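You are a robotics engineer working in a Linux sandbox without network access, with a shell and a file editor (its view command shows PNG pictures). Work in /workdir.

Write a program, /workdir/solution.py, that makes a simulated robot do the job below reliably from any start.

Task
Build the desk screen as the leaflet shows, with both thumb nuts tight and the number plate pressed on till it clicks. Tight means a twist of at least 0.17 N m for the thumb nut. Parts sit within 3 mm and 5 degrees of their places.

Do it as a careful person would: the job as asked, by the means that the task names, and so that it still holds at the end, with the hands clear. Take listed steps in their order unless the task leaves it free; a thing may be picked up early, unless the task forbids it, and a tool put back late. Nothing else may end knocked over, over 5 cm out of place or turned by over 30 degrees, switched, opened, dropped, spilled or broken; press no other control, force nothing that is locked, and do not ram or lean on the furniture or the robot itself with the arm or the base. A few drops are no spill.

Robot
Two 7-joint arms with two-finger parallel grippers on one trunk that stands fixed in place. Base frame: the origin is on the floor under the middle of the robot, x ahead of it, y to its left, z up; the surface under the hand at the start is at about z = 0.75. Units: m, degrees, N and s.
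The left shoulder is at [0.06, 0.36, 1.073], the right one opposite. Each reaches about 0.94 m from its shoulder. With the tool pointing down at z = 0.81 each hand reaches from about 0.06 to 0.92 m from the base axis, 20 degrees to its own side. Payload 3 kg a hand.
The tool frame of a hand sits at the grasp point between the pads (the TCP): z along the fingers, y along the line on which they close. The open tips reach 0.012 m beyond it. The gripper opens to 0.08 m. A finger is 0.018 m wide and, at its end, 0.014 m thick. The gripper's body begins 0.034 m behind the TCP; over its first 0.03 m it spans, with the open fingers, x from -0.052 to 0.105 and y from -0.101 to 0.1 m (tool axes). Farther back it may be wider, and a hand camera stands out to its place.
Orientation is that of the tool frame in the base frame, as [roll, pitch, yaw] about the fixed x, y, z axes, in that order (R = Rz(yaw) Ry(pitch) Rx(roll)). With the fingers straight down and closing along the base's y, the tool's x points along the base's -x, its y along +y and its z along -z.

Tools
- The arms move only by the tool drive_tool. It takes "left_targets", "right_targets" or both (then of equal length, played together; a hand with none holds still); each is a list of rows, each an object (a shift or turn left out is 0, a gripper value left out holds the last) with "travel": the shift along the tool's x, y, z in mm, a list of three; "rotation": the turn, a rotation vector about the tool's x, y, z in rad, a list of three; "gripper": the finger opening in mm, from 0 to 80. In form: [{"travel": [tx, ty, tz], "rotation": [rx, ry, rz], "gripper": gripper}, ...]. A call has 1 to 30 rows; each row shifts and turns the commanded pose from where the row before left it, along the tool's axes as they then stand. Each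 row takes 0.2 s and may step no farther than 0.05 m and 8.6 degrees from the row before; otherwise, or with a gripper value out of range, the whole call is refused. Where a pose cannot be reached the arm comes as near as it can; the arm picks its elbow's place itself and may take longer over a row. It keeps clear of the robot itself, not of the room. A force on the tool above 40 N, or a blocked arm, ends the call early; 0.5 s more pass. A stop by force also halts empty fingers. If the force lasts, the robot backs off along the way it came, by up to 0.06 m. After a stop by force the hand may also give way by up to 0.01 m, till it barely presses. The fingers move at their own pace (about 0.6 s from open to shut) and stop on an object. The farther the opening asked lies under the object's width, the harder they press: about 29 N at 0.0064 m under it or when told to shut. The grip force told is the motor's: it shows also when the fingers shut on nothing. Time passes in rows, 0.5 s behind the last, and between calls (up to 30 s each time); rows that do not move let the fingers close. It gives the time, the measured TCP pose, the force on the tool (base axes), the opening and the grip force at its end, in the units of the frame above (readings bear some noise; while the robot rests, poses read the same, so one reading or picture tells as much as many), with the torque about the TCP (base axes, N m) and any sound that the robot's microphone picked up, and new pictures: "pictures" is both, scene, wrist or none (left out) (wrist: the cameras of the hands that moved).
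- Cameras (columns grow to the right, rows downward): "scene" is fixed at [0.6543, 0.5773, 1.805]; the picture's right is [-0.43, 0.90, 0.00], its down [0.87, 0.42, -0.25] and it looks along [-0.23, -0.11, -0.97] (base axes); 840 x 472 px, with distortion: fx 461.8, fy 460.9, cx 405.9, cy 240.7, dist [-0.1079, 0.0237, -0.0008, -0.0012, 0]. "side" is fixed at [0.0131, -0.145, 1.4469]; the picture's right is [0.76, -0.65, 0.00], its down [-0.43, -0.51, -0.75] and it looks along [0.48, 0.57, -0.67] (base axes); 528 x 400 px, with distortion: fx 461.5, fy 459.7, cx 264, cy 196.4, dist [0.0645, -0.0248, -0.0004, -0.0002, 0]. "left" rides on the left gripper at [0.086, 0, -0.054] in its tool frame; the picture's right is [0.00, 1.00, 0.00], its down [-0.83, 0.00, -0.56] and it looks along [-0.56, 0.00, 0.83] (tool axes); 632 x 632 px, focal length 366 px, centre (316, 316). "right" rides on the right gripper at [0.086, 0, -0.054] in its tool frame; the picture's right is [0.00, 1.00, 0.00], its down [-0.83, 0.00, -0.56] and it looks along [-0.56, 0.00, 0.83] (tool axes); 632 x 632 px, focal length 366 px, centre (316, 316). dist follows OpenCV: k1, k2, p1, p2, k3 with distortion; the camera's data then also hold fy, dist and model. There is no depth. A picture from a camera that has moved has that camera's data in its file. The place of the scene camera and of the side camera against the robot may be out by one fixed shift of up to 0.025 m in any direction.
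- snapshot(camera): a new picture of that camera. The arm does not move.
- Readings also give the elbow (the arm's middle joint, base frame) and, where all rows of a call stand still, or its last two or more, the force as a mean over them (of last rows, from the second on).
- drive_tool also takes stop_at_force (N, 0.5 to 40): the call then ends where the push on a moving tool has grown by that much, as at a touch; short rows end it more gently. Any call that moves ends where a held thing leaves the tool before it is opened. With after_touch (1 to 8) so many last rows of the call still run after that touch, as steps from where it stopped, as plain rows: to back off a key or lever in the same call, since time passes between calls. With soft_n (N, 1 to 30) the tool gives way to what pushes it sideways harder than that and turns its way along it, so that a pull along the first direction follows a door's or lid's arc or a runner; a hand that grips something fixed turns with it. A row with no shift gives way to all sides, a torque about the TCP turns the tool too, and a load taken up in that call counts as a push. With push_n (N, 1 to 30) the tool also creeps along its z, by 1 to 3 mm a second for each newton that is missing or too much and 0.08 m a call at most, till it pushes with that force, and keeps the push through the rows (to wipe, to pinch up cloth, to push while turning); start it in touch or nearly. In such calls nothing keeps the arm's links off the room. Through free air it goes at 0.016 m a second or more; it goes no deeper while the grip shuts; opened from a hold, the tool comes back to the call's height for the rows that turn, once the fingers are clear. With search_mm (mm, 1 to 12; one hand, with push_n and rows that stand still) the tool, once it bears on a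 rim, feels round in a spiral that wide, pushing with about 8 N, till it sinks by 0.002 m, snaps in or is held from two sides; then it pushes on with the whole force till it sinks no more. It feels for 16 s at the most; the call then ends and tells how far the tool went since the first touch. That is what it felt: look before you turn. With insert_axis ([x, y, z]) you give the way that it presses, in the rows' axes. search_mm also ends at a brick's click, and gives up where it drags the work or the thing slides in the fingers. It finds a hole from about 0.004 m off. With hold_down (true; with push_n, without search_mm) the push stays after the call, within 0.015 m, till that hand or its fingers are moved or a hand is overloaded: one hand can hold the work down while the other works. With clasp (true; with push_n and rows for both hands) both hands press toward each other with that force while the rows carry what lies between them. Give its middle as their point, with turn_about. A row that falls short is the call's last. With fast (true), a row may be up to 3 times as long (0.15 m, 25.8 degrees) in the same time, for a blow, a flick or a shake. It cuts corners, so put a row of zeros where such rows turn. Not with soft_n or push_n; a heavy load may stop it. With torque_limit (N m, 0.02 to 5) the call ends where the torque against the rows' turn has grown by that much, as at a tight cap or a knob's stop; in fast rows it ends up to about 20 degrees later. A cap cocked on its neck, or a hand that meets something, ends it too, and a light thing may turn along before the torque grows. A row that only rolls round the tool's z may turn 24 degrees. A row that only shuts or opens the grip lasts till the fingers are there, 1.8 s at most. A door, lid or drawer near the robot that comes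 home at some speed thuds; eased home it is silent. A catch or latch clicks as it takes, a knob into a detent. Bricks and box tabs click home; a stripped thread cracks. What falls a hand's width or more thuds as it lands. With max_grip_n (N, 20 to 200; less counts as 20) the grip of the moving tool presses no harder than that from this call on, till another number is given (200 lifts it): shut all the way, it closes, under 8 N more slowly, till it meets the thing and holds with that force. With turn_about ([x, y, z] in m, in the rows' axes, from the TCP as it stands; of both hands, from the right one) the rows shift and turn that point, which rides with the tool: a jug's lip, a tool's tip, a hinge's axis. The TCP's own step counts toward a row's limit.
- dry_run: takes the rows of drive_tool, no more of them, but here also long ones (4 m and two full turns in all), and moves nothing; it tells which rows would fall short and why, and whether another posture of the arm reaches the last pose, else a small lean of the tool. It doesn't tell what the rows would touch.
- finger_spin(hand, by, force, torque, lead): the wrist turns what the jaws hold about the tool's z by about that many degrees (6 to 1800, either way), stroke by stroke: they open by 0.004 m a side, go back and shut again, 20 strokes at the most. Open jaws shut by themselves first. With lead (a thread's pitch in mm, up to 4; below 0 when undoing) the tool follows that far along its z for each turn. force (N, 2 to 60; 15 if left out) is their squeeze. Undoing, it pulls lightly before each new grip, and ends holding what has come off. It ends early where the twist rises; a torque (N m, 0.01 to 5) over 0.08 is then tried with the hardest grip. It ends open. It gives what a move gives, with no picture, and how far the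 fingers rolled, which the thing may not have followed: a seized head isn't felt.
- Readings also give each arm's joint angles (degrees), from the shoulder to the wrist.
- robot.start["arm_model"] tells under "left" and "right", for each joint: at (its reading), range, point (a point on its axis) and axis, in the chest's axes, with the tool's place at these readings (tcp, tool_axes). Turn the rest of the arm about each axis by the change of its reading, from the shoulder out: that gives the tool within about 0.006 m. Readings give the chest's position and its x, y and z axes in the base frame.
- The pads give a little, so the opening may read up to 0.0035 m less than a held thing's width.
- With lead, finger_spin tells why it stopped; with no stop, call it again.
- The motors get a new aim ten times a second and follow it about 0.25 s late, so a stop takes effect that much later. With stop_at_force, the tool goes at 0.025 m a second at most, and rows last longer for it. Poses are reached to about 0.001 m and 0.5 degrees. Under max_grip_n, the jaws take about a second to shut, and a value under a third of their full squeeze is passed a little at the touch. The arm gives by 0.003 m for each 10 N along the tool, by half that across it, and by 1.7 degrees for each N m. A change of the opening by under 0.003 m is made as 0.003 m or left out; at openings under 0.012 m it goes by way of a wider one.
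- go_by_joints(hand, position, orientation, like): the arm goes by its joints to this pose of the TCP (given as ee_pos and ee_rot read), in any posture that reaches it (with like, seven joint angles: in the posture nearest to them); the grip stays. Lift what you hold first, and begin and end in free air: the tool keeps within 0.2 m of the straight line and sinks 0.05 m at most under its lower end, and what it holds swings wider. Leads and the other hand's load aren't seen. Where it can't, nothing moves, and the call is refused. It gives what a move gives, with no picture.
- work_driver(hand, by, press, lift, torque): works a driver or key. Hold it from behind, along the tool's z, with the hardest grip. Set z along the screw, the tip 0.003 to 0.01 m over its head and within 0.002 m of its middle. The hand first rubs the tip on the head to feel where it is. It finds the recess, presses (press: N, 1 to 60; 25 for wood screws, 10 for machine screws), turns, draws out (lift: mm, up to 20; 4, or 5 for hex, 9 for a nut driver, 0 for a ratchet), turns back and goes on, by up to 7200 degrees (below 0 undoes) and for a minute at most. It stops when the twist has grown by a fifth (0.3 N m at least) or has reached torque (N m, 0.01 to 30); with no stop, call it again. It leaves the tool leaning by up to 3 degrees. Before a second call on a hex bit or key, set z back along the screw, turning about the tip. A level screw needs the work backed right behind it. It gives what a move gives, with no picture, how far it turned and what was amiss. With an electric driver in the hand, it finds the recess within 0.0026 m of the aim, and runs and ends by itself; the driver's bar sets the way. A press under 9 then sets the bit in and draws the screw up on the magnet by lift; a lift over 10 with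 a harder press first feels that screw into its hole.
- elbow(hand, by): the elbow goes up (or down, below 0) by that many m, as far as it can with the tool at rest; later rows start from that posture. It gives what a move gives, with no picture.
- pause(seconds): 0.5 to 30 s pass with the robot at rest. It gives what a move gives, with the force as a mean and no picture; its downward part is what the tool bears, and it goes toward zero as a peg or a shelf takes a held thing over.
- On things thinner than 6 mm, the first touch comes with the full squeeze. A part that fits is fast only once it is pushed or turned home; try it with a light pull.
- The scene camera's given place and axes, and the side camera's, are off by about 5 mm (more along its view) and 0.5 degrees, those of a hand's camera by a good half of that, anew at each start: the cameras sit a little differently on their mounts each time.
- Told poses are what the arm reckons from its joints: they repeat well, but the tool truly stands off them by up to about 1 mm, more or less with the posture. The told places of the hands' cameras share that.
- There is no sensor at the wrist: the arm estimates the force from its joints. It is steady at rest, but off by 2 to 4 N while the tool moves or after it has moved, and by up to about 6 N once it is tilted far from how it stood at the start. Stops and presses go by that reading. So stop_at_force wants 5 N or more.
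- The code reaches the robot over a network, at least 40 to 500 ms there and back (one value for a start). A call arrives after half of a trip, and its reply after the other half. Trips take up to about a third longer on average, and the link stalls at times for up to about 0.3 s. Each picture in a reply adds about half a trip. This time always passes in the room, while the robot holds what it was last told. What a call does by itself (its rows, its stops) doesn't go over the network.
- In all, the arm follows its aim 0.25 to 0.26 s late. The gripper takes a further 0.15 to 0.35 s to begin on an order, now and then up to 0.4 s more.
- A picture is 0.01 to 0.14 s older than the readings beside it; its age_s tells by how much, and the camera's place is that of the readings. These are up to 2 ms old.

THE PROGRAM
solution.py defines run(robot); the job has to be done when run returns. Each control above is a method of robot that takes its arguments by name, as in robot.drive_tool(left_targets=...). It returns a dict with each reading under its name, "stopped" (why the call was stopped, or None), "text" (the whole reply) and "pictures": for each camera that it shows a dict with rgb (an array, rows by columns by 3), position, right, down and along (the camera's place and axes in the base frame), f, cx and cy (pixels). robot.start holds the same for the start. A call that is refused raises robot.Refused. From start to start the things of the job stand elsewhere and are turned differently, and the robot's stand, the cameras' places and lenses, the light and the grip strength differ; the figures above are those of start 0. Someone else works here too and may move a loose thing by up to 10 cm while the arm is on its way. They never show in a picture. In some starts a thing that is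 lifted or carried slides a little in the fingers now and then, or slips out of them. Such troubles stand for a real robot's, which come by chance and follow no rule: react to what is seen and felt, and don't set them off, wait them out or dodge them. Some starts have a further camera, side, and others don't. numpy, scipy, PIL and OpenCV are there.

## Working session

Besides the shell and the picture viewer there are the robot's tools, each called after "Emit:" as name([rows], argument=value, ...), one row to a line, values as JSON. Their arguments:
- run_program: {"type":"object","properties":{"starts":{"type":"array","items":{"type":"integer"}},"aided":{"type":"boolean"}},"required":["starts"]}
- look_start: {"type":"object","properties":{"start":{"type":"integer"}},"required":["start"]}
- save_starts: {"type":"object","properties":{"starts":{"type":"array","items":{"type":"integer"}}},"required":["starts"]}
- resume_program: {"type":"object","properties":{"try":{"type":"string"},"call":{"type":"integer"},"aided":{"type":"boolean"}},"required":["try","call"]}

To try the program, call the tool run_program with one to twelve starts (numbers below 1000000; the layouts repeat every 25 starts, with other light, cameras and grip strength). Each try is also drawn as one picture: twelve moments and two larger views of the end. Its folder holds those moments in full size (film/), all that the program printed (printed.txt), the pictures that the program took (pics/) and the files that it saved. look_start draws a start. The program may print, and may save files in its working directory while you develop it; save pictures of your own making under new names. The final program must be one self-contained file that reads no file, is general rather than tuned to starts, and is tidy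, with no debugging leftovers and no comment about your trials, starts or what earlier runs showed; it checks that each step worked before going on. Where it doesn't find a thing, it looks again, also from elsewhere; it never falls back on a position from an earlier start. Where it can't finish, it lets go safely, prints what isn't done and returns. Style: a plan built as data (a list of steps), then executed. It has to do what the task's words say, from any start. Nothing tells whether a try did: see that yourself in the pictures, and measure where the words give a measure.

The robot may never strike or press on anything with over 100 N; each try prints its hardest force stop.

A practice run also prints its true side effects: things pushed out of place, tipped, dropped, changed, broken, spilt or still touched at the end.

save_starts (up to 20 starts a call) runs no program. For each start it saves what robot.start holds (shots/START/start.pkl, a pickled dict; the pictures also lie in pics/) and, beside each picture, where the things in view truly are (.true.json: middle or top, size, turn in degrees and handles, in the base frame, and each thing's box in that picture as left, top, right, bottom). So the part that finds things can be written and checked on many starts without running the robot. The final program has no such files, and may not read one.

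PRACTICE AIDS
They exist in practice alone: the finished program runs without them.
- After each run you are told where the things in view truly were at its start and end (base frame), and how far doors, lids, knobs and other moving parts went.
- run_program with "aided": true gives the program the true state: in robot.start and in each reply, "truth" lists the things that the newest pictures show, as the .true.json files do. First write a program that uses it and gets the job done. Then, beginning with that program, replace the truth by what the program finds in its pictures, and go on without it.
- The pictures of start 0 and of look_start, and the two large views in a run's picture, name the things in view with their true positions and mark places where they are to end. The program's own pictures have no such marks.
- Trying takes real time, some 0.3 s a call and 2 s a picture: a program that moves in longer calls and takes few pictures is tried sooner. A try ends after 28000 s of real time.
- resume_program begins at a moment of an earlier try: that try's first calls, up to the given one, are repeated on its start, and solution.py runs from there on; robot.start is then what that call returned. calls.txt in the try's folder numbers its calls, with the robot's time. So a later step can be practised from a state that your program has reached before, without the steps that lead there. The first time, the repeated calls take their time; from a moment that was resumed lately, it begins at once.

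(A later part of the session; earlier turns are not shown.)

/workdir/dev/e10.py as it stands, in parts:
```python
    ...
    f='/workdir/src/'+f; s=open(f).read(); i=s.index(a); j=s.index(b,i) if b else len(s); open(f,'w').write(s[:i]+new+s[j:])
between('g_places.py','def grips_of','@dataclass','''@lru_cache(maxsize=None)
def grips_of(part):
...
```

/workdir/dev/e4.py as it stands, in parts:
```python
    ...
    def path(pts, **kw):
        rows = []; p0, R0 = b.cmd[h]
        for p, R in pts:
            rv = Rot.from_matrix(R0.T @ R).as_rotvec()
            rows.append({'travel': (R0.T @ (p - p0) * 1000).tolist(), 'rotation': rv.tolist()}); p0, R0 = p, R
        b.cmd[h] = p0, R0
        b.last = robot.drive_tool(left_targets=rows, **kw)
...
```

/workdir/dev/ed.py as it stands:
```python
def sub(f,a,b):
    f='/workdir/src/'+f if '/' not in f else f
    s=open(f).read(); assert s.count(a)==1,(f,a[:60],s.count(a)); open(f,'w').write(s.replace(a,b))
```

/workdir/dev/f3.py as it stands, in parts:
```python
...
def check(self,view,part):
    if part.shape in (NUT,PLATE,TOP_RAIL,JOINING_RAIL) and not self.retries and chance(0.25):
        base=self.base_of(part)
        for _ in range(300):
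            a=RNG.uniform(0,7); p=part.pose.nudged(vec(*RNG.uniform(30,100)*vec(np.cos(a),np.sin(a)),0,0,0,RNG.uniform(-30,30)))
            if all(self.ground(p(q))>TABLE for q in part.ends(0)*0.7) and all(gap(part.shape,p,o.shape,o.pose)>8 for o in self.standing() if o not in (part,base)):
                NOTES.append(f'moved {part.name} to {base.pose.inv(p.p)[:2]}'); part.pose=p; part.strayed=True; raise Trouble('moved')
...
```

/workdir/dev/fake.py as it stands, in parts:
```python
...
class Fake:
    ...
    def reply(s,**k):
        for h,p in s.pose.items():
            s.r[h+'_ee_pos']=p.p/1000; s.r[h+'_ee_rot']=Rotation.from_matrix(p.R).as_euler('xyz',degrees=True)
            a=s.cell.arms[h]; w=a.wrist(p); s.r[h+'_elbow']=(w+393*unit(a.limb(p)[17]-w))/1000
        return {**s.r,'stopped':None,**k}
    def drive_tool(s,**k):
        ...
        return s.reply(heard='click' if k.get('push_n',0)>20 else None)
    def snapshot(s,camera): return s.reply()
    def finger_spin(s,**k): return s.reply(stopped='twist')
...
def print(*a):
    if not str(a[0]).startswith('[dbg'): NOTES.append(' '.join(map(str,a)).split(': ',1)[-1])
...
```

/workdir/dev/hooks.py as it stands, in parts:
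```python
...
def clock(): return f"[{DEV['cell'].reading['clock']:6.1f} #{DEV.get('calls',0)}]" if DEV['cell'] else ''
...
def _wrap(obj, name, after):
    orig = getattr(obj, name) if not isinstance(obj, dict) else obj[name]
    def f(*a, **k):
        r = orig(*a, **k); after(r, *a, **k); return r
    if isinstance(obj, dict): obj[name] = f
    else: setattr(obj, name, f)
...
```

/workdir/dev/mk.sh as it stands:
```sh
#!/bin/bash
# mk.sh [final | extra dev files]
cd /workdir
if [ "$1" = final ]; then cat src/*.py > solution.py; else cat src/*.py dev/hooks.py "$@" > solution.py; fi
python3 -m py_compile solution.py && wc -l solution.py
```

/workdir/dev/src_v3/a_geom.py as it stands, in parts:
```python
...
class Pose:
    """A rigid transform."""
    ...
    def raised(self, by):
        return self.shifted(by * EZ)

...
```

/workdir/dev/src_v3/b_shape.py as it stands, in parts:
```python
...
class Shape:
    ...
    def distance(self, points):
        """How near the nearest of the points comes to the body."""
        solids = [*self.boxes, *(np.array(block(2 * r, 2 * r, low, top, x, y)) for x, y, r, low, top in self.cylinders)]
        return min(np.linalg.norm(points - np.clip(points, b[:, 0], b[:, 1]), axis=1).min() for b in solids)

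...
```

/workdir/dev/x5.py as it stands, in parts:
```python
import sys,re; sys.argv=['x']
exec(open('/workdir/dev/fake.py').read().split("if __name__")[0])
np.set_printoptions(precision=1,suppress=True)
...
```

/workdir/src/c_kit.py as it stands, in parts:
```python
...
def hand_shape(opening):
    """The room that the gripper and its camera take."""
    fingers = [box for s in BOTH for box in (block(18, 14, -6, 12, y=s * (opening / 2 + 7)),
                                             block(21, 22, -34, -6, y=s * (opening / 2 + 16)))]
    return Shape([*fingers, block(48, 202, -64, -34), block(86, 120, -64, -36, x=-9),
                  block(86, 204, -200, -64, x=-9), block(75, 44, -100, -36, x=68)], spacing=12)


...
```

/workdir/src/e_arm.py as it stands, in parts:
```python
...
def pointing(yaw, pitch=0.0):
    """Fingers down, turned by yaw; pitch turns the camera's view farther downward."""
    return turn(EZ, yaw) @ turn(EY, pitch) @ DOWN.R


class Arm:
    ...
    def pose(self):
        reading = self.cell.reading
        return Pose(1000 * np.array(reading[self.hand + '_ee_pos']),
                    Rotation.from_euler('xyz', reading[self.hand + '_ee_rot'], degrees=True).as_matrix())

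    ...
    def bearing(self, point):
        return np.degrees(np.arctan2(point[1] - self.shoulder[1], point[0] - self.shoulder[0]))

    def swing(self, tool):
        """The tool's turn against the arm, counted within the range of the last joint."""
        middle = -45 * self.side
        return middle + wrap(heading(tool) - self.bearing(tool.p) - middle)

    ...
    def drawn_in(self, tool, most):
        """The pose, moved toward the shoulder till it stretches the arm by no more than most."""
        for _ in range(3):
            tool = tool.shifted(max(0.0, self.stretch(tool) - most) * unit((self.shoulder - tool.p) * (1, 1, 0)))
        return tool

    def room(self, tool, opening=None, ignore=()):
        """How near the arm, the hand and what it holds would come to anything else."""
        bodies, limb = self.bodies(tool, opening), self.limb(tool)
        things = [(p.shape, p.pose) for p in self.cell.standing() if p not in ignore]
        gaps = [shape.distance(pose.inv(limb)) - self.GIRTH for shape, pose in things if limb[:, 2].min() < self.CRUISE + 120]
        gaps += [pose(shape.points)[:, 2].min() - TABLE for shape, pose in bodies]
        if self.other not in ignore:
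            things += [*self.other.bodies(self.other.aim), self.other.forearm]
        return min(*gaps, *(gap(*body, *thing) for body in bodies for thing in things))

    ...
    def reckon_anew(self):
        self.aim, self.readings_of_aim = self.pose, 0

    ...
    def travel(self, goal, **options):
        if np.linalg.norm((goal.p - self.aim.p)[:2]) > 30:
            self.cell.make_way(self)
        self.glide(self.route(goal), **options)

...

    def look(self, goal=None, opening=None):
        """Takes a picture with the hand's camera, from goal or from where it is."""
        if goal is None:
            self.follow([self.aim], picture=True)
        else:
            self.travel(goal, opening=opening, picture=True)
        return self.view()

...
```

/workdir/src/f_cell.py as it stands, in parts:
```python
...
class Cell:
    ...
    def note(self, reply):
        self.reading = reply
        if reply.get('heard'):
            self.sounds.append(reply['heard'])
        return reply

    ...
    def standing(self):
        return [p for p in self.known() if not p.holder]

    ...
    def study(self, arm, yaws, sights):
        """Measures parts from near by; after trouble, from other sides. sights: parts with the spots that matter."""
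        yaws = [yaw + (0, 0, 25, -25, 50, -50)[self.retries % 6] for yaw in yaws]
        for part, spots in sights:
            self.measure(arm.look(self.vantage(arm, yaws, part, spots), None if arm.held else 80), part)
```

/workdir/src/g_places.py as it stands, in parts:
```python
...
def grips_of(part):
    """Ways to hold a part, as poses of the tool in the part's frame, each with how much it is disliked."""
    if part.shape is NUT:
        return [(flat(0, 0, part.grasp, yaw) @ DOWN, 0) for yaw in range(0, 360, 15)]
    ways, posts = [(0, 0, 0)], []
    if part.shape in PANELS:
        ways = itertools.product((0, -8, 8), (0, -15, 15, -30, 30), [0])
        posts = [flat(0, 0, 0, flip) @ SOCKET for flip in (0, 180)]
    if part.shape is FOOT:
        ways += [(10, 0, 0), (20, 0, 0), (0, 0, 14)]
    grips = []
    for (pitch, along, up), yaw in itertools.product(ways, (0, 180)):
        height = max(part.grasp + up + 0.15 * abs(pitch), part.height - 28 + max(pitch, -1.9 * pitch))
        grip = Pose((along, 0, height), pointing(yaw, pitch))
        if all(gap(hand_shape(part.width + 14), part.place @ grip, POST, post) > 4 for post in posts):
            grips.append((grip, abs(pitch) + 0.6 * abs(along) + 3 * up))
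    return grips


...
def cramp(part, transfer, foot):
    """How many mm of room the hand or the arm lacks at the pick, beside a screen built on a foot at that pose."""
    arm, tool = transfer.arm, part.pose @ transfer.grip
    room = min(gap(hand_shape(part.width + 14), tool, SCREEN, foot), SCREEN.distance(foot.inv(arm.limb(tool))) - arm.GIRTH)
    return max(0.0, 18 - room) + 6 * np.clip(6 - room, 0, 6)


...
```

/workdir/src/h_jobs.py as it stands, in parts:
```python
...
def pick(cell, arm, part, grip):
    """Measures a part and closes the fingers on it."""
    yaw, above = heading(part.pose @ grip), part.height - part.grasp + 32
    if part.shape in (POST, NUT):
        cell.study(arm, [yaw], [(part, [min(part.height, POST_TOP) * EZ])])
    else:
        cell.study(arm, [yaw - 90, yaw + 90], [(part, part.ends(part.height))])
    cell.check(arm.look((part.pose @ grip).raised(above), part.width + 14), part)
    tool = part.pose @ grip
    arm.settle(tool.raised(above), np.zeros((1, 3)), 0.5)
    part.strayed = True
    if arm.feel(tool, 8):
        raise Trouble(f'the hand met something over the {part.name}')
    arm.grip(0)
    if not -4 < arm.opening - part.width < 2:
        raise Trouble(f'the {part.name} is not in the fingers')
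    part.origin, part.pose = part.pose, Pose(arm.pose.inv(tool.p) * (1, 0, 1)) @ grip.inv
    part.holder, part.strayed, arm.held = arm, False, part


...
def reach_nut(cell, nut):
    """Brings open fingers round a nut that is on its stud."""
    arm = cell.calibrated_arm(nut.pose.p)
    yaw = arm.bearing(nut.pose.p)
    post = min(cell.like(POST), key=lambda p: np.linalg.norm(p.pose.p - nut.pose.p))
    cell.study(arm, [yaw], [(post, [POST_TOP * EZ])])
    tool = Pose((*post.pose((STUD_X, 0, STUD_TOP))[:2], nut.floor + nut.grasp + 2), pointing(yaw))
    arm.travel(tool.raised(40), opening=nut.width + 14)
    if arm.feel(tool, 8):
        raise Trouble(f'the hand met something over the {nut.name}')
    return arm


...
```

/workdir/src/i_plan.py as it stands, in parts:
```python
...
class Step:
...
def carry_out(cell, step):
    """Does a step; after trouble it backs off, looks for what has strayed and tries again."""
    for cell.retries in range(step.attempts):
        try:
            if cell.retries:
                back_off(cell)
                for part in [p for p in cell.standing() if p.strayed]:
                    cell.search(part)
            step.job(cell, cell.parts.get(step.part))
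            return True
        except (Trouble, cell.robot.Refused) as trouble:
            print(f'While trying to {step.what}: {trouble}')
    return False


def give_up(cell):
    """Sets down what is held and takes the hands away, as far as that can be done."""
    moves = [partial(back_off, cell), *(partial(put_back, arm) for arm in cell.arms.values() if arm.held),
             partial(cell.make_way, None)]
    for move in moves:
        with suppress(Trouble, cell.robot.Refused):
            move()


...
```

```bash
cd /workdir && sed -n 372,410p runs/023_start16/log.txt | cut -c1-200; echo; sed -n 385,415p runs/023_start21/log.txt | cut -c1-200
```

```text
[1030.7 #226] locate number plate HELD [82] q0.34 moved [ 0.69  0.    4.74 -0.   -0.32 -0.  ] [-0.59  0.   34.43] y-180.00 t179.68
[1030.7 #226] locate number plate HELD [82] q0.27 moved [ 0.76  0.   -2.25 -0.   -0.19 -0.  ] [-0.62 -0.   47.41] y-180.00 t179.81
[1034.2 #228] locate number plate HELD [83] q0.96 moved [ 0.11  0.09 -2.52  0.01  1.93  0.12] [ 0.01  0.1  22.79] y179.88 t178.40
[1034.2 #228] locate number plate HELD [83] q0.93 moved [-0.08  0.08  3.94  0.01  1.1   0.11] [-0.12  0.09 22.33] y179.89 t179.22
[1034.2 #228] locate number plate HELD [83] q0.56 moved [ 0.49 -0.09  7.91 -0.04 -0.34 -0.06] [-1.28 -0.11 24.34] y-179.94 t179.34
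[1034.2 #228] locate number plate HELD [83] q0.31 moved [ 0.65 -0.18  5.46  0.2  -2.68 -0.17] [-2.88 -0.08 32.7 ] y-179.82 t176.98
[1034.2 #228] locate number plate HELD [83] q0.16 moved [ 0.11 -0.3   2.52  0.27  0.21 -0.23] [-0.71 -0.11 41.74] y-179.77 t179.71
[1035.3 #229] locate foot  [84] q0.68 moved [ 0.33 -0.03 -0.12 -0.03 -0.07  0.13] [556.45  60.6  750.11] y110.51 t0.07
[1035.3 #229] locate number plate HELD [84] q0.81 moved [ 0.05  0.    2.74 -0.   -1.71 -0.  ] [-0.71  0.1  20.04] y179.88 t179.89
[1035.3 #229] locate number plate HELD [84] q0.53 moved [-0.01  0.    1.47 -0.   -1.08 -0.  ] [-0.36  0.1  27.32] y179.88 t179.47
[1035.3 #229] locate number plate HELD [84] q0.44 moved [-0.08  0.    1.38 -0.   -0.91 -0.  ] [-0.13  0.1  33.4 ] y179.88 t179.30
[1035.3 #229] locate number plate HELD [84] q0.44 moved [-0.11  0.    0.    0.   -1.71  0.  ] [-0.59  0.1  40.78] y179.88 t179.89
[1035.3 #229] locate number plate HELD [84] q0.24 moved [ 0.29  0.    4.58  0.    1.18 -0.  ] [ 1.14  0.1  42.19] y179.88 t177.21
[1038.0 #230] settle [-0.   -0.28  0.4   0.33 -0.16 -0.15]
[1040.2 #231] feel False miss [ 0.03  0.09 -0.67 -0.19 -0.09  0.19] F [0.8 0.8 0.1] T [-0.25, 0.03, 0.37] q [ 34  10  -3 118   1  52 -39]
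[1041.0 #232] locate foot  [85] q0.68 moved [ 0.26  0.03 -0.04 -0.02 -0.14  0.22] [556.42  60.52 750.19] y110.60 t0.14
[1041.0 #232] locate number plate HELD [85] q0.76 moved [-0.15  0.   -0.08 -0.    0.   -0.  ] [-0.56  0.1  20.12] y179.88 t179.89
[1041.0 #232] locate number plate HELD [85] q0.76 moved [-0.2   0.   -1.28 -0.    0.2  -0.  ] [-0.42  0.1  27.33] y179.88 t179.91
[1041.0 #232] locate number plate HELD [85] q0.29 moved [-0.2   0.    3.   -0.   -0.94 -0.  ] [-1.01  0.1  29.03] y179.88 t178.95
[1041.0 #232] locate number plate HELD [85] q0.51 moved [-0.2   0.   -2.38 -0.   -0.02 -0.  ] [-0.57  0.1  40.43] y179.88 t179.87
[1041.0 #232] locate number plate HELD [85] q0.50 moved [-0.21  0.    3.52 -0.    0.05 -0.  ] [-0.51  0.1  40.52] y179.88 t179.93
[1043.4 #233] TEXT stopped in row 6 (left hand): the force on the tool changed by as much as was asked; the commanded pose now lies on the row's line, as far along as the tool got ('l', array([555.8, 
[1043.4 #233] feel True miss [ 0.23 -0.11  6.13 -0.19 -0.09  0.09] F [1.5 0.7 0.1] T [-0.11, 0.04, 0.22] q [ 34  10  -2 118   1  52 -39]
[1044.2 #234] locate foot  [86] q0.67 moved [ 0.26  0.13 -0.06  0.04 -0.14  0.23] [556.33  60.49 750.17] y110.61 t0.15
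[1044.2 #234] locate number plate HELD [86] q0.76 moved [-0.01  0.   -0.11 -0.    0.04 -0.  ] [-0.53  0.1  20.23] y179.88 t179.93
[1044.2 #234] locate number plate HELD [86] q0.76 moved [-0.11  0.   -1.29 -0.    0.25 -0.  ] [-0.34  0.1  27.41] y179.88 t179.86
[1044.2 #234] locate number plate HELD [86] q0.91 moved [-0.12  0.   -1.8  -0.   -0.63 -0.  ] [-0.84  0.1  33.91] y179.88 t179.26
[1044.2 #234] locate number plate HELD [86] q0.51 moved [-0.18  0.   -2.05 -0.   -0.29 -0.  ] [-0.62  0.1  40.17] y179.88 t179.60
[1044.2 #234] locate number plate HELD [86] q0.52 moved [-0.18  0.    3.88 -0.   -0.34 -0.  ] [-0.66  0.1  40.23] y179.88 t179.55
[1044.2 #234] LOWERED number plate [  0.4    0.19 -11.74   0.02  -0.84   0.19] [1.3 0.6 0.2]
[1048.2 #235] TEXT heard: snap ('l', array([556.3,  62. , 989.2]), array([-3. ,  6. , 24.1]))
[1051.5 #237] grip 19 19.0 0.0 [0.7 0.6 0.9]
[1054.4 #239] locate foot  [87] q0.73 moved [ 0.27  0.43  0.05  0.13 -0.07  0.13] [556.04  60.4  750.28] y110.51 t0.14
[dbg] height number plate 0.73 [0. 0. 1. 0. 0. 0.]
[1054.4 #239] STEP press the number plate on till it clicks True 0
[1069.0 #242] STEP take the hands clear True 0
The desk screen is built.

[1045.3 #239] locate number plate HELD [82] q0.41 moved [ 1.75  0.34  0.86 -0.37  0.85  0.11] [-1.25  0.06 43.29] y179.89 t179.39
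[1046.5 #240] locate foot  [83] q0.74 moved [-0.14  1.84  0.45  0.42  0.01  0.09] [526.14 355.2  750.31] y-7.26 t0.42
[1046.5 #240] locate number plate HELD [83] q0.91 moved [-0.53  0.    1.43  0.    0.69  0.  ] [-0.02 -0.01 20.33] y-179.82 t179.88
[1046.5 #240] locate number plate HELD [83] q0.72 moved [-0.58  0.    0.67  0.    0.72 -0.  ] [ 0.03 -0.   27.09] y-179.82 t179.91
[1046.5 #240] locate number plate HELD [83] q0.68 moved [-0.66  0.    0.64 -0.    0.25  0.  ] [-0.17  0.   33.13] y-179.82 t179.45
[1046.5 #240] locate number plate HELD [83] q0.46 moved [-0.56  0.   -0.51 -0.   -0.18 -0.  ] [-0.63  0.01 40.27] y-179.82 t179.02
[1046.5 #240] locate number plate HELD [83] q0.46 moved [-0.58  0.    5.41 -0.   -0.25 -0.  ] [-0.67  0.01 40.35] y-179.82 t178.96
[1049.2 #241] settle [-0.08 -0.08  0.1  -0.08 -0.14 -0.46]
[1051.3 #242] feel False miss [-0.16 -0.   -0.18 -0.04  0.    0.07] F [2.6 2.6 2.9] T [-0.27, 0.3, 0.01] q [ -3  -8   4 140   1  48  -7]
[1052.4 #243] locate foot  [84] q0.76 moved [-0.17  2.25  0.74  0.39  0.04  0.2 ] [526.17 355.61 750.6 ] y-7.16 t0.39
[1052.4 #243] locate number plate HELD [84] q0.83 moved [-0.18  0.   -0.17  0.    0.25 -0.  ] [ 0.25 -0.01 20.5 ] y-179.82 t179.84
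[1052.4 #243] locate number plate HELD [84] q0.79 moved [-0.23  0.   -1.24 -0.    0.29 -0.  ] [ 0.34 -0.   27.57] y-179.82 t179.81
[1052.4 #243] locate number plate HELD [84] q0.18 moved [-0.24  0.    2.08 -0.    0.59 -0.  ] [ 0.52  0.   30.24] y-179.82 t179.52
[1052.4 #243] locate number plate HELD [84] q0.55 moved [-0.37  0.   -2.89 -0.   -0.82  0.  ] [-0.27  0.01 41.21] y-179.82 t179.07
[1052.4 #243] locate number plate HELD [84] q0.36 moved [ 0.05  0.   -0.29  0.    2.31 -0.  ] [ 1.69  0.02 44.59] y-179.82 t177.79
[1054.7 #244] TEXT stopped in row 5 (left hand): the force on the tool changed by as much as was asked; the commanded pose now lies on the row's line, as far along as the tool got ('l', array([526.6, 
[1054.7 #244] feel True miss [ 0.24 -0.1   6.12 -0.06 -0.1  -0.03] F [0.7 1.8 2.3] T [-0.21, 0.06, 0.03] q [ -3  -8   4 140   1  47  -7]
[1055.6 #245] locate foot  [85] q0.75 moved [-0.18  2.25  0.72  0.38  0.04  0.2 ] [526.16 355.61 750.58] y-7.15 t0.38
[1055.6 #245] locate number plate HELD [85] q0.82 moved [ 0.02  0.   -0.22  0.   -0.15 -0.  ] [ 0.17 -0.01 20.71] y-179.82 t179.94
[1055.6 #245] locate number plate HELD [85] q0.81 moved [-0.11  0.   -1.24 -0.    0.1   0.  ] [ 0.42 -0.   27.74] y-179.82 t179.75
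[1055.6 #245] locate number plate HELD [85] q0.94 moved [-0.11  0.    1.58 -0.    0.27 -0.  ] [ 0.53  0.   30.91] y-179.82 t179.58
[1055.6 #245] locate number plate HELD [85] q0.53 moved [-0.12 -0.   -1.56 -0.   -0.66  0.  ] [-0.05  0.01 40.05] y-179.82 t179.48
[1055.6 #245] locate number plate HELD [85] q0.33 moved [ 0.22  0.    0.36  0.    2.3  -0.  ] [ 1.85  0.02 44.1 ] y-179.82 t177.56
[1055.6 #245] LOWERED number plate [-0.26 -0.09 -8.47 -0.04  0.42  0.07] [0.6 1.7 2.5]
[1059.6 #246] TEXT heard: snap ('l', array([526.6, 354. , 989.1]), array([-6.2,  2.3, 23. ]))
[1063.2 #248] grip 19 19.0 0.1 [2.  2.  0.8]
[1066.2 #250] locate foot  [86] q0.75 moved [-0.05  1.74  0.55  0.17 -0.01  0.16] [526.22 355.09 750.41] y-7.19 t0.17
[dbg] height number plate 0.65 [0. 0. 0. 0. 0. 0.]
[1066.2 #250] STEP press the number plate on till it clicks True 0
[1080.4 #253] STEP take the hands clear True 0
The desk screen is built.
```

```bash
cd /workdir && cat > solution.py <<'E'
import numpy as np
def run(robot):
    r = robot.start
    h = 'right' if r['right_ee_pos'][2] < r['left_ee_pos'][2] else 'left'
    def show(t, r):
        print(t, r['clock'], r[h+'_ee_pos'], r[h+'_ee_rot'], r[h+'_joint angles'], r[h+'_elbow'], r[h+'_force'], r.get('stopped'))
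        print('   ', [l for l in r['text'].split('\n') if not l.startswith(('left_', 'right_', 'chest', 'clock', 'truth'))])
    show('start', r)
    show('up', robot.drive_tool(**{h+'_targets': [{'travel': [0, 0, -15]}] * 3 + [{}] * 2}))
    show('elbow', robot.elbow(hand=h, by=0.3))
    show('elbow2', robot.elbow(hand=h, by=0.1))
    show('down', robot.drive_tool(**{h+'_targets': [{'travel': [0, 0, 15]}] * 3 + [{}] * 2}))
    show('down', robot.drive_tool(**{h+'_targets': [{'travel': [0, 0, 3]}] * 8 + [{}] * 2}, stop_at_force=8))
E
grep -n "#19[01]\]" runs/025_start12/log.txt | cut -c1-150
```

```text
350:[ 745.2 #190] locate second thumb nut  [69] q0.54 moved [-0.11 -0.34 -0.   -0.    0.   -0.  ] [ 548.2 -256.6  772.2] y9.97 t0.00
351:[ 745.2 #190] locate second thumb nut  [69] q0.55 moved [-0.13 -0.29  0.23 -0.    0.    0.  ] [ 548.17 -256.54  772.23] y9.97 t0.00
352:[ 745.2 #190] locate second thumb nut  [69] q0.53 moved [-0.3  -0.15 -0.76 -0.   -0.    0.  ] [ 547.98 -256.45  772.24] y11.47 t0.00
353:[ 745.2 #190] locate second thumb nut  [69] q0.56 moved [-0.32 -0.44 -0.74 -0.    0.   -0.  ] [ 547.99 -256.72  772.26] y8.47 t0.00
354:[ 745.2 #190] locate second thumb nut  [69] q0.48 moved [-0.2  -0.13  1.31 -0.    0.   -0.  ] [ 548.06 -256.4   772.31] y9.97 t0.00
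355:[ 748.9 #191] locate second thumb nut  [70] q0.74 moved [ 0.33  0.6   0.14 -0.   -0.   -0.  ] [ 548.23 -256.08  772.4 ] y8.47 t0.00
356:[ 748.9 #191] settle [-0.29  0.22  0.44]
```

Emit:
resume_program(try="025_start12", call=191)

```text
start 12: the program ran to its end; ended at 758 s after 5 calls; force stops 0; side effects: none; picture: runs/027_start12/film.png
truly, at the start (base frame, m): screen foot middle [0.527, 0.071, 0.769], turned 134.0 degrees; grooved post middle [0.588, -0.196, 0.862], turned -80.0 degrees; grooved post middle [0.667, -0.182, 0.862], turned 10.0 degrees; pin board middle [0.534, 0.417, 0.804], turned -16.0 degrees; joining rail middle [0.504, 0.317, 0.782], turned -16.0 degrees; frosted pane middle [0.518, 0.365, 0.787], turned -16.0 degrees; top rail middle [0.576, -0.299, 0.777], turned 10.0 degrees; thumb nut middle [0.548, -0.256, 0.779], turned -80.0 degrees; thumb nut middle [0.637, -0.241, 0.78], turned -80.0 degrees; number plate middle [0.475, -0.215, 0.792], turned 10.0 degrees; fittings board middle [0.566, -0.245, 0.761], turned -80.0 degrees; screen leaflet middle [0.825, 0.33, 0.883], turned -90.0 degrees; panel stand middle [0.52, 0.369, 0.761], turned -106.0 degrees
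truly, at the end (base frame, m): screen foot middle [0.527, 0.071, 0.769], turned 134.0 degrees; grooved post middle [0.422, 0.178, 0.869], turned -46.0 degrees; grooved post middle [0.632, -0.036, 0.869], turned 135.0 degrees; pin board middle [0.527, 0.07, 0.838], turned -46.0 degrees; joining rail middle [0.527, 0.071, 0.893], turned -46.0 degrees; frosted pane middle [0.526, 0.071, 0.927], turned -46.0 degrees; top rail middle [0.528, 0.07, 0.963], turned -45.0 degrees; thumb nut middle [0.548, -0.256, 0.78], turned -80.0 degrees; thumb nut middle [0.419, 0.181, 0.975], turned 100.0 degrees; number plate middle [0.475, -0.215, 0.792], turned 10.0 degrees; fittings board middle [0.566, -0.245, 0.761], turned -80.0 degrees; panel stand middle [0.52, 0.37, 0.761], turned -106.0 degrees
truly, parts that move: light switch rocker turns from -7 (shut) to 7 (open) degrees: 7 at the start, 7 to 7 on the way, 7 at the end
start 748.9 [0.5476, -0.2566, 0.8195] [179.9, -0.1, 113.6] [-93.1, -59.0, 107.8, 130.9, 75.3, 57.6, 31.6] [0.154, -0.0811, 1.2141] [-0.5, -0.6, -0.7] None
    ["right joints allow a turn about the tool's z of: [80.0, -270.0]"]
up 750.7 [0.5478, -0.2567, 0.864] [179.9, 0.0, 113.6] [-89.2, -57.1, 101.0, 131.9, 70.3, 61.2, 33.6] [0.1368, -0.0849, 1.232] [0.9, 0.6, -0.8] None
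    ["right joints allow a turn about the tool's z of: [80.0, -270.0]"]
elbow 752.6 [0.5479, -0.2567, 0.8644] [180.0, -0.1, 113.5] [-122.7, -17.6, 136.8, 136.9, 22.9, 32.2, 62.1] [0.1902, -0.2621, 1.3562] [0.1, -2.0, -0.3] None
    ['right hand out of reach, approached as far as the arm can: row 1']
elbow2 753.9 [0.5477, -0.2567, 0.8643] [180.0, -0.1, 113.5] [-137.9, -14.3, 151.1, 137.5, 13.8, 30.7, 68.6] [0.1969, -0.29, 1.361] [-0.1, 0.1, -1.4] None
    ['right hand out of reach, approached as far as the arm can: row 1']
down 755.6 [0.5476, -0.2569, 0.8192] [180.0, -0.1, 113.5] [-132.8, -23.1, 148.0, 136.1, 27.7, 26.8, 58.7] [0.2198, -0.2522, 1.3361] [-0.7, -1.6, -2.0] None
    ["right joints allow a turn about the tool's z of: [80.0, -270.0]"]
down 758.2 [0.5475, -0.2566, 0.7953] [180.0, -0.1, 113.5] [-126.0, -29.6, 142.8, 134.1, 40.7, 27.5, 49.7] [0.2257, -0.217, 1.315] [0.1, -0.4, -1.4] None
    ["right joints allow a turn about the tool's z of: [80.0, -270.0]"]
```

```bash
cd /workdir && cp -r src dev/src_v4 && cat dev/ed.py && cat > dev/e11.py <<'E'
import sys; sys.path.insert(0,'/workdir/dev')
from ed import sub
sub('e_arm','''    def room(self, tool, opening=None, ignore=()):
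        """How near the arm, the hand and what it holds would come to anything else."""
        bodies, limb = self.bodies(tool, opening), self.limb(tool)
        things = [(p.shape, p.pose) for p in self.cell.standing() if p not in ignore]
        gaps = [shape.distance(pose.inv(limb)) - self.GIRTH for shape, pose in things if limb[:, 2].min() < self.CRUISE + 120]
        gaps += [pose(shape.points)[:, 2].min() - TABLE for shape, pose in bodies]
''','''    def limb_room(self, tool, things):
        """How near the wrist and the forearm would come to those shapes at their poses."""
        limb = self.limb(tool)
        if limb[:, 2].min() > self.CRUISE + 120:
            return np.inf
        return min(shape.distance(pose.inv(limb)) for shape, pose in things) - self.GIRTH

    def room(self, tool, opening=None, ignore=()):
        """How near the arm, the hand and what it holds would come to anything else."""
        bodies = self.bodies(tool, opening)
        things = [(p.shape, p.pose) for p in self.cell.standing() if p not in ignore]
        gaps = [self.limb_room(tool, things), *(pose(shape.points)[:, 2].min() - TABLE for shape, pose in bodies)]
''')
sub('e_arm','''        return min(shape.distance(pose.inv(limb)) for shape, pose in things) - self.GIRTH
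''','''        return min((shape.distance(pose.inv(limb)) for shape, pose in things), default=np.inf) - self.GIRTH
''')
sub('e_arm','''    def look(self, goal=None''','''    def square_up(self, tool):
        """High over a pose, turns the arm into the upright plane in which its forearm's room is reckoned."""
        high = self.drawn_in(tool.raised(self.CRUISE + 60 - tool.p[2]), 690)
        self.travel(high)
        joints = self.cell.reading[self.hand + '_joint angles']
        like = [-self.side * self.bearing(high.p), abs(joints[1]) / 2, 0, joints[3], 0, joints[5], self.side * self.swing(high)]
        with suppress(self.cell.robot.Refused):
            self.cell.note(self.cell.robot.go_by_joints(
                hand=self.hand, position=(high.p / 1000).tolist(), like=[float(angle) for angle in like],
                orientation=Rotation.from_matrix(high.R).as_euler('xyz', degrees=True).tolist()))
        self.reckon_anew()

    def look(self, goal=None''')
sub('g_places','''    room = min(gap(hand_shape(part.width + 14), tool, SCREEN, foot), SCREEN.distance(foot.inv(arm.limb(tool))) - arm.GIRTH)
''','''    room = min(gap(hand_shape(part.width + 14), tool, SCREEN, foot), arm.limb_room(tool, [(SCREEN, foot)]) - 4)
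''')
sub('g_places','''    if part.shape is FOOT:
        ways +=''','''    if part.shape is TOP_RAIL:
        ways += [(0, along, 0) for along in (-15, 15, -30, 30)]
    if part.shape is FOOT:
        ways +=''')
sub('h_jobs','''    cell.check(arm.look((part.pose @ grip).raised(above), part.width + 14), part)
    tool = part.pose @ grip
''','''    tool = part.pose @ grip
    if arm.limb_room(tool, [(p.shape, p.pose) for p in cell.standing()]) < 70:
        arm.square_up(tool)
    cell.check(arm.look(tool.raised(above), part.width + 14), part)
''')
sub('h_jobs','''    yaw = arm.bearing(nut.pose.p)
    post = min(cell.like(POST), key=lambda p: np.linalg.norm(p.pose.p - nut.pose.p))
    cell.study(arm, [yaw], [(post, [POST_TOP * EZ])])
    tool = Pose((*post.pose((STUD_X, 0, STUD_TOP))[:2], nut.floor + nut.grasp + 2), pointing(yaw))
''','''    tool = Pose((*nut.pose.p[:2], nut.floor + nut.grasp + 2), pointing(arm.bearing(nut.pose.p)))
''')
sub('i_plan','''        except (Trouble, cell.robot.Refused) as trouble:''','''        except Exception as trouble:''')
sub('i_plan','''        with suppress(Trouble, cell.robot.Refused):''','''        with suppress(Exception):''')
E
python3 dev/e11.py && cat >> dev/hooks.py <<'E'
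_wrap(Arm, 'square_up', lambda r, self, tool: print(clock(), 'SQUARED', self.hand, round(self.limb_room(tool, [(p.shape, p.pose) for p in self.cell.standing()])), np.round(self.cell.reading[self.hand + '_joint angles']).astype(int), self.pose.p - tool.p))
_sq = Arm.travel
def _travel(self, goal, **k):
    _sq(self, goal, **k)
    if abs(goal.p[2] - self.CRUISE - 60) < 1e-6: print(clock(), 'before square', np.round(self.cell.reading[self.hand + '_joint angles']).astype(int))
Arm.travel = _travel
import traceback
for _n, _s in enumerate(PLAN):
    def _job(cell, part, _j=_s.job):
        try: return _j(cell, part)
        except Trouble: raise
        except Exception: print('EXCEPTION', traceback.format_exc()); raise
    PLAN[_n] = Step(_s.what, _job, _s.part, _s.attempts)
E
python3 - <<'E'
import re
s=open('/workdir/dev/fake.py').read()
s=s.replace("    def snapshot(s,camera)","    def go_by_joints(s,**k): NOTES.append('sq'+s.step); return s.reply()\n    def snapshot(s,camera)")
open('/workdir/dev/fake.py','w').write(s)
E
cat dev/fk.sh; dev/fk.sh 0 24
```

```text
def sub(f,a,b):
    f='/workdir/src/'+f if '/' not in f else f
    s=open(f).read(); assert s.count(a)==1,(f,a[:60],s.count(a)); open(f,'w').write(s.replace(a,b))
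#!/bin/bash
cd /workdir; export OMP_NUM_THREADS=1
timeout 570 python3 dev/fake.py $(seq $1 2 $2) > /tmp/f0.txt 2>&1 & timeout 570 python3 dev/fake.py $(seq $(($1+1)) 2 $2) > /tmp/f1.txt 2>&1; wait
cat /tmp/f0.txt /tmp/f1.txt | wc -l; cat /tmp/f0.txt /tmp/f1.txt | grep -E "FAIL|unwatched|ease-|room-|room[0-9]@|sight[012]?[0-9]@|arm |Error" | cut -c1-220
25
20 OK   L20 [601. 411.] -106 ease4@10 room8@6 sight40@9 | shift0 [0. 0. 6.] 4sTraceback (most recent call last):
  File "/workdir/dev/e11.py", line 3, in <module>
    sub('e_arm','''    def room(self, tool, opening=None, ignore=()):
    ~~~^^^^^^^^^^^^^^^^^^^^^^^^^^^^^^^^^^^^^^^^^^^^^^^^^^^^^^^^^^^^^^
            """How near the arm, the hand and what it holds would come to anything else."""
            ^^^^^^^^^^^^^^^^^^^^^^^^^^^^^^^^^^^^^^^^^^^^^^^^^^^^^^^^^^^^^^^^^^^^^^^^^^^^^^^
    ...<15 lines>...
            gaps = [self.limb_room(tool, things), *(pose(shape.points)[:, 2].min() - TABLE for shape, pose in bodies)]
            ^^^^^^^^^^^^^^^^^^^^^^^^^^^^^^^^^^^^^^^^^^^^^^^^^^^^^^^^^^^^^^^^^^^^^^^^^^^^^^^^^^^^^^^^^^^^^^^^^^^^^^^^^^
    ''')
    ^^^^
  File "/workdir/dev/ed.py", line 3, in sub
    s=open(f).read(); assert s.count(a)==1,(f,a[:60],s.count(a)); open(f,'w').write(s.replace(a,b))
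      ~~~~^^^
FileNotFoundError: [Errno 2] No such file or directory: '/workdir/src/e_arm'
```

```bash
cd /workdir && cat > dev/ed.py <<'E'
def sub(f,a,b):
    f='/workdir/src/'+f+('' if f.endswith('.py') else '.py') if '/' not in f else f
    s=open(f).read(); assert s.count(a)==1,(f,a[:60],s.count(a)); open(f,'w').write(s.replace(a,b))
E
python3 dev/e11.py; grep -c SQUARED dev/hooks.py; tail -5 dev/hooks.py
```

```text
0

_wrap(globals(), 'best_transfer', lambda r, cell, part: print(clock(), 'TRANSFER', part.name, r.arm.hand, round(r.ease), 'place', r.place.p, 'grip', r.grip.p, round(180 - r.grip.tilt)))
_wrap(globals(), 'lower', lambda r, cell, arm, *a: print(clock(), 'LOWERED', arm.held.name, (arm.pose @ arm.held.pose).step_from(r), arm.force))
_wrap(globals(), 'carry_out', lambda r, cell, step: print(clock(), 'STEP', step.what, r, cell.retries))
_wrap(Arm, 'twist', lambda r, self, *a, **k: print(clock(), 'twist', a, k, r and r[:70], round(heading(self.pose), 1), np.round(self.cell.reading[self.hand + '_joint angles']).astype(int)))
```

```bash
cd /workdir && cat >> dev/hooks.py <<'E'
_wrap(Arm, 'square_up', lambda r, self, tool: print(clock(), 'SQUARED', self.hand, round(self.limb_room(tool, [(p.shape, p.pose) for p in self.cell.standing()])), np.round(self.cell.reading[self.hand + '_joint angles']).astype(int), self.pose.p - tool.p))
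_sq = Arm.travel
def _travel(self, goal, **k):
    _sq(self, goal, **k)
    if abs(goal.p[2] - self.CRUISE - 60) < 1e-6: print(clock(), 'before square', np.round(self.cell.reading[self.hand + '_joint angles']).astype(int))
Arm.travel = _travel
import traceback
for _n, _s in enumerate(PLAN):
    def _job(cell, part, _j=_s.job):
        try: return _j(cell, part)
        except Trouble: raise
        except Exception: print('EXCEPTION', traceback.format_exc()); raise
    PLAN[_n] = Step(_s.what, _job, _s.part, _s.attempts)
E
grep -c go_by_joints dev/fake.py; dev/fk.sh 0 24; cat /tmp/f0.txt /tmp/f1.txt | sort -n | cut -c1-170
```

```text
1
25
20 OK   L20 [601. 411.] -106 ease4@10 room8@6 sight40@9 | shift0 [0. 0. 6.] ; sq9 ; sq11 4s
9 OK   L9 [747. -42.] -32 ease4@9 room12@1 sight0@5 | shift0 [-45.   0. -18.] ; sq1 ; sq6 ; sq7 ; sq11 6s
0 OK   L0 [499. 481.] 60 ease4@9 room22@5 sight38@10 | sq6 ; sq11 3s
1 OK   L1 [476. 405.] -12 ease4@9 room22@6 sight38@9 | shift0 [ 0. 15. -6.] 3s
2 OK   L2 [513. 467.] -19 ease4@10 room19@6 sight38@9 |  3s
3 OK   L3 [452.  82.] 107 ease4@10 room19@10 sight40@9 | shift0 [ 0.  0. 12.] ; sq6 ; sq11 5s
4 OK   L4 [528. 347.] 3 ease4@9 room21@6 sight38@9 | sq11 3s
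5 OK   L5 [563. 325.] 174 ease4@9 room21@6 sight38@10 | sq6 3s
6 OK   L6 [554. 376.] -168 ease4@9 room21@6 sight38@9 | sq11 3s
7 OK   L7 [516. 427.] 35 ease4@10 room21@2 sight38@9 |  3s
8 OK   L8 [533.  94.] -143 ease4@9 room20@6 sight38@9 | shift0 [-30. -30. -12.] ; sq11 5s
9 OK   L9 [747. -42.] -32 ease4@9 room12@1 sight0@5 | shift0 [-45.   0. -18.] ; sq1 ; sq6 ; sq7 ; sq11 6s
10 OK   L10 [478.  67.] 24 ease4@9 room19@6 sight38@10 | sq11 3s
11 OK   L11 [557.  86.] 156 ease4@10 room18@6 sight38@10 |  3s
12 OK   L12 [527.  71.] 134 ease4@10 room23@5 sight40@9 | sq6 ; sq7 4s
13 OK   L13 [558. 399.] 4 ease4@10 room21@6 sight38@9 |  3s
14 OK   L14 [461.  28.] 173 ease4@9 room21@2 sight38@10 | sq10 3s
15 OK   L15 [610.  66.] 122 ease4@9 room22@2 sight40@9 | sq6 ; sq7 3s
16 OK   L16 [555.  62.] 86 ease4@10 room17@6 sight40@9 | shift0 [ 15. -30.  18.] ; sq9 6s
17 OK   L17 [445. 424.] -74 ease4@10 room22@5 sight40@9 | shift0 [-45.   0. -24.] ; sq6 ; sq7 ; sq11 5s
18 OK   L18 [528. -60.] -3 ease4@9 room23@2 sight34@4 | shift2 [ 0. 30. -0.] ; sq4 ; sq10 ; sq11 5s
19 OK   L19 [467. 441.] 178 ease4@9 room21@6 sight38@10 | shift0 [30.  0.  0.] 3s
20 OK   L20 [601. 411.] -106 ease4@10 room8@6 sight40@9 | shift0 [0. 0. 6.] ; sq9 ; sq11 4s
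21 OK   L21 [526. 354.] 173 ease4@10 room23@5 sight38@9 |  3s
22 OK   L22 [464. 438.] -27 ease4@9 room22@6 sight38@9 | shift0 [30.  0. 24.] 4s
23 OK   L23 [507.  -9.] 6 ease4@10 room21@6 sight38@9 | sq11 3s
24 OK   L24 [721.  33.] 160 ease4@9 room22@5 sight38@10 | shift0 [-105.   45.  -18.] ; sq6 8s
```

```bash
cd /workdir && dev/mk.sh && grep -n "STEP bring\|locate foot" runs/023_start24/log.txt | head -12 | cut -c1-150
```

```text
1903 solution.py
7:[  36.4 #9] locate foot  [5] q0.75 moved [ 0.57 -0.26  0.5  -0.   -0.   -0.96] [720.72  32.68 750.5 ] y-19.90 t0.01
8:[  36.4 #9] locate foot  [5] q0.54 moved [ 5.98 -0.17 -0.47 -0.    0.01 -0.99] [713.86  35.01 749.53] y-19.92 t0.01
9:[  36.4 #9] locate foot  [5] q0.38 moved [-4.46 -0.51  0.36 -0.   -0.   -0.96] [727.88  30.08 750.36] y-19.90 t0.00
10:[  36.4 #9] locate foot  [5] q0.29 moved [-1.9  -0.95 -0.11 -0.    0.   -0.95] [742.15  24.83 749.89] y-19.88 t0.01
13:[  66.2 #14] locate foot  [9] q0.82 moved [ 0.51 -0.03 -0.59  0.01  0.   -0.08] [721.19  32.47 749.91] y-19.98 t0.01
14:[  74.3 #16] locate foot  [10] q0.84 moved [-0.4   0.42  0.59 -0.01 -0.    0.14] [720.96  33.01 750.5 ] y-19.84 t0.00
20:[  99.0 #24] locate foot  [11] q0.76 moved [-0.49  0.22  0.38 -0.   -0.    0.1 ] [615.37  78.53 750.38] y-37.90 t0.00
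21:[  99.0 #24] STEP bring the foot within reach True 0
24:[ 130.7 #31] locate foot  [15] q0.88 moved [ 0.55  0.09 -0.51  0.   -0.   -0.22] [615.86  78.26 749.87] y-38.11 t0.00
44:[ 159.4 #40] locate foot  [19] q0.90 moved [-1.02 -0.35 -0.06  0.    0.    0.05] [614.83  78.62 749.81] y-38.06 t0.00
54:[ 179.0 #47] locate foot  [21] q0.88 moved [ 0.95  0.08 -0.11 -0.   -0.01 -0.09] [615.64  78.09 749.7 ] y-38.15 t0.01
74:[ 204.4 #55] locate foot  [25] q0.89 moved [-0.33 -0.84 -0.5  -0.    0.01 -0.21] [614.86  77.64 749.2 ] y-38.36 t0.00
```

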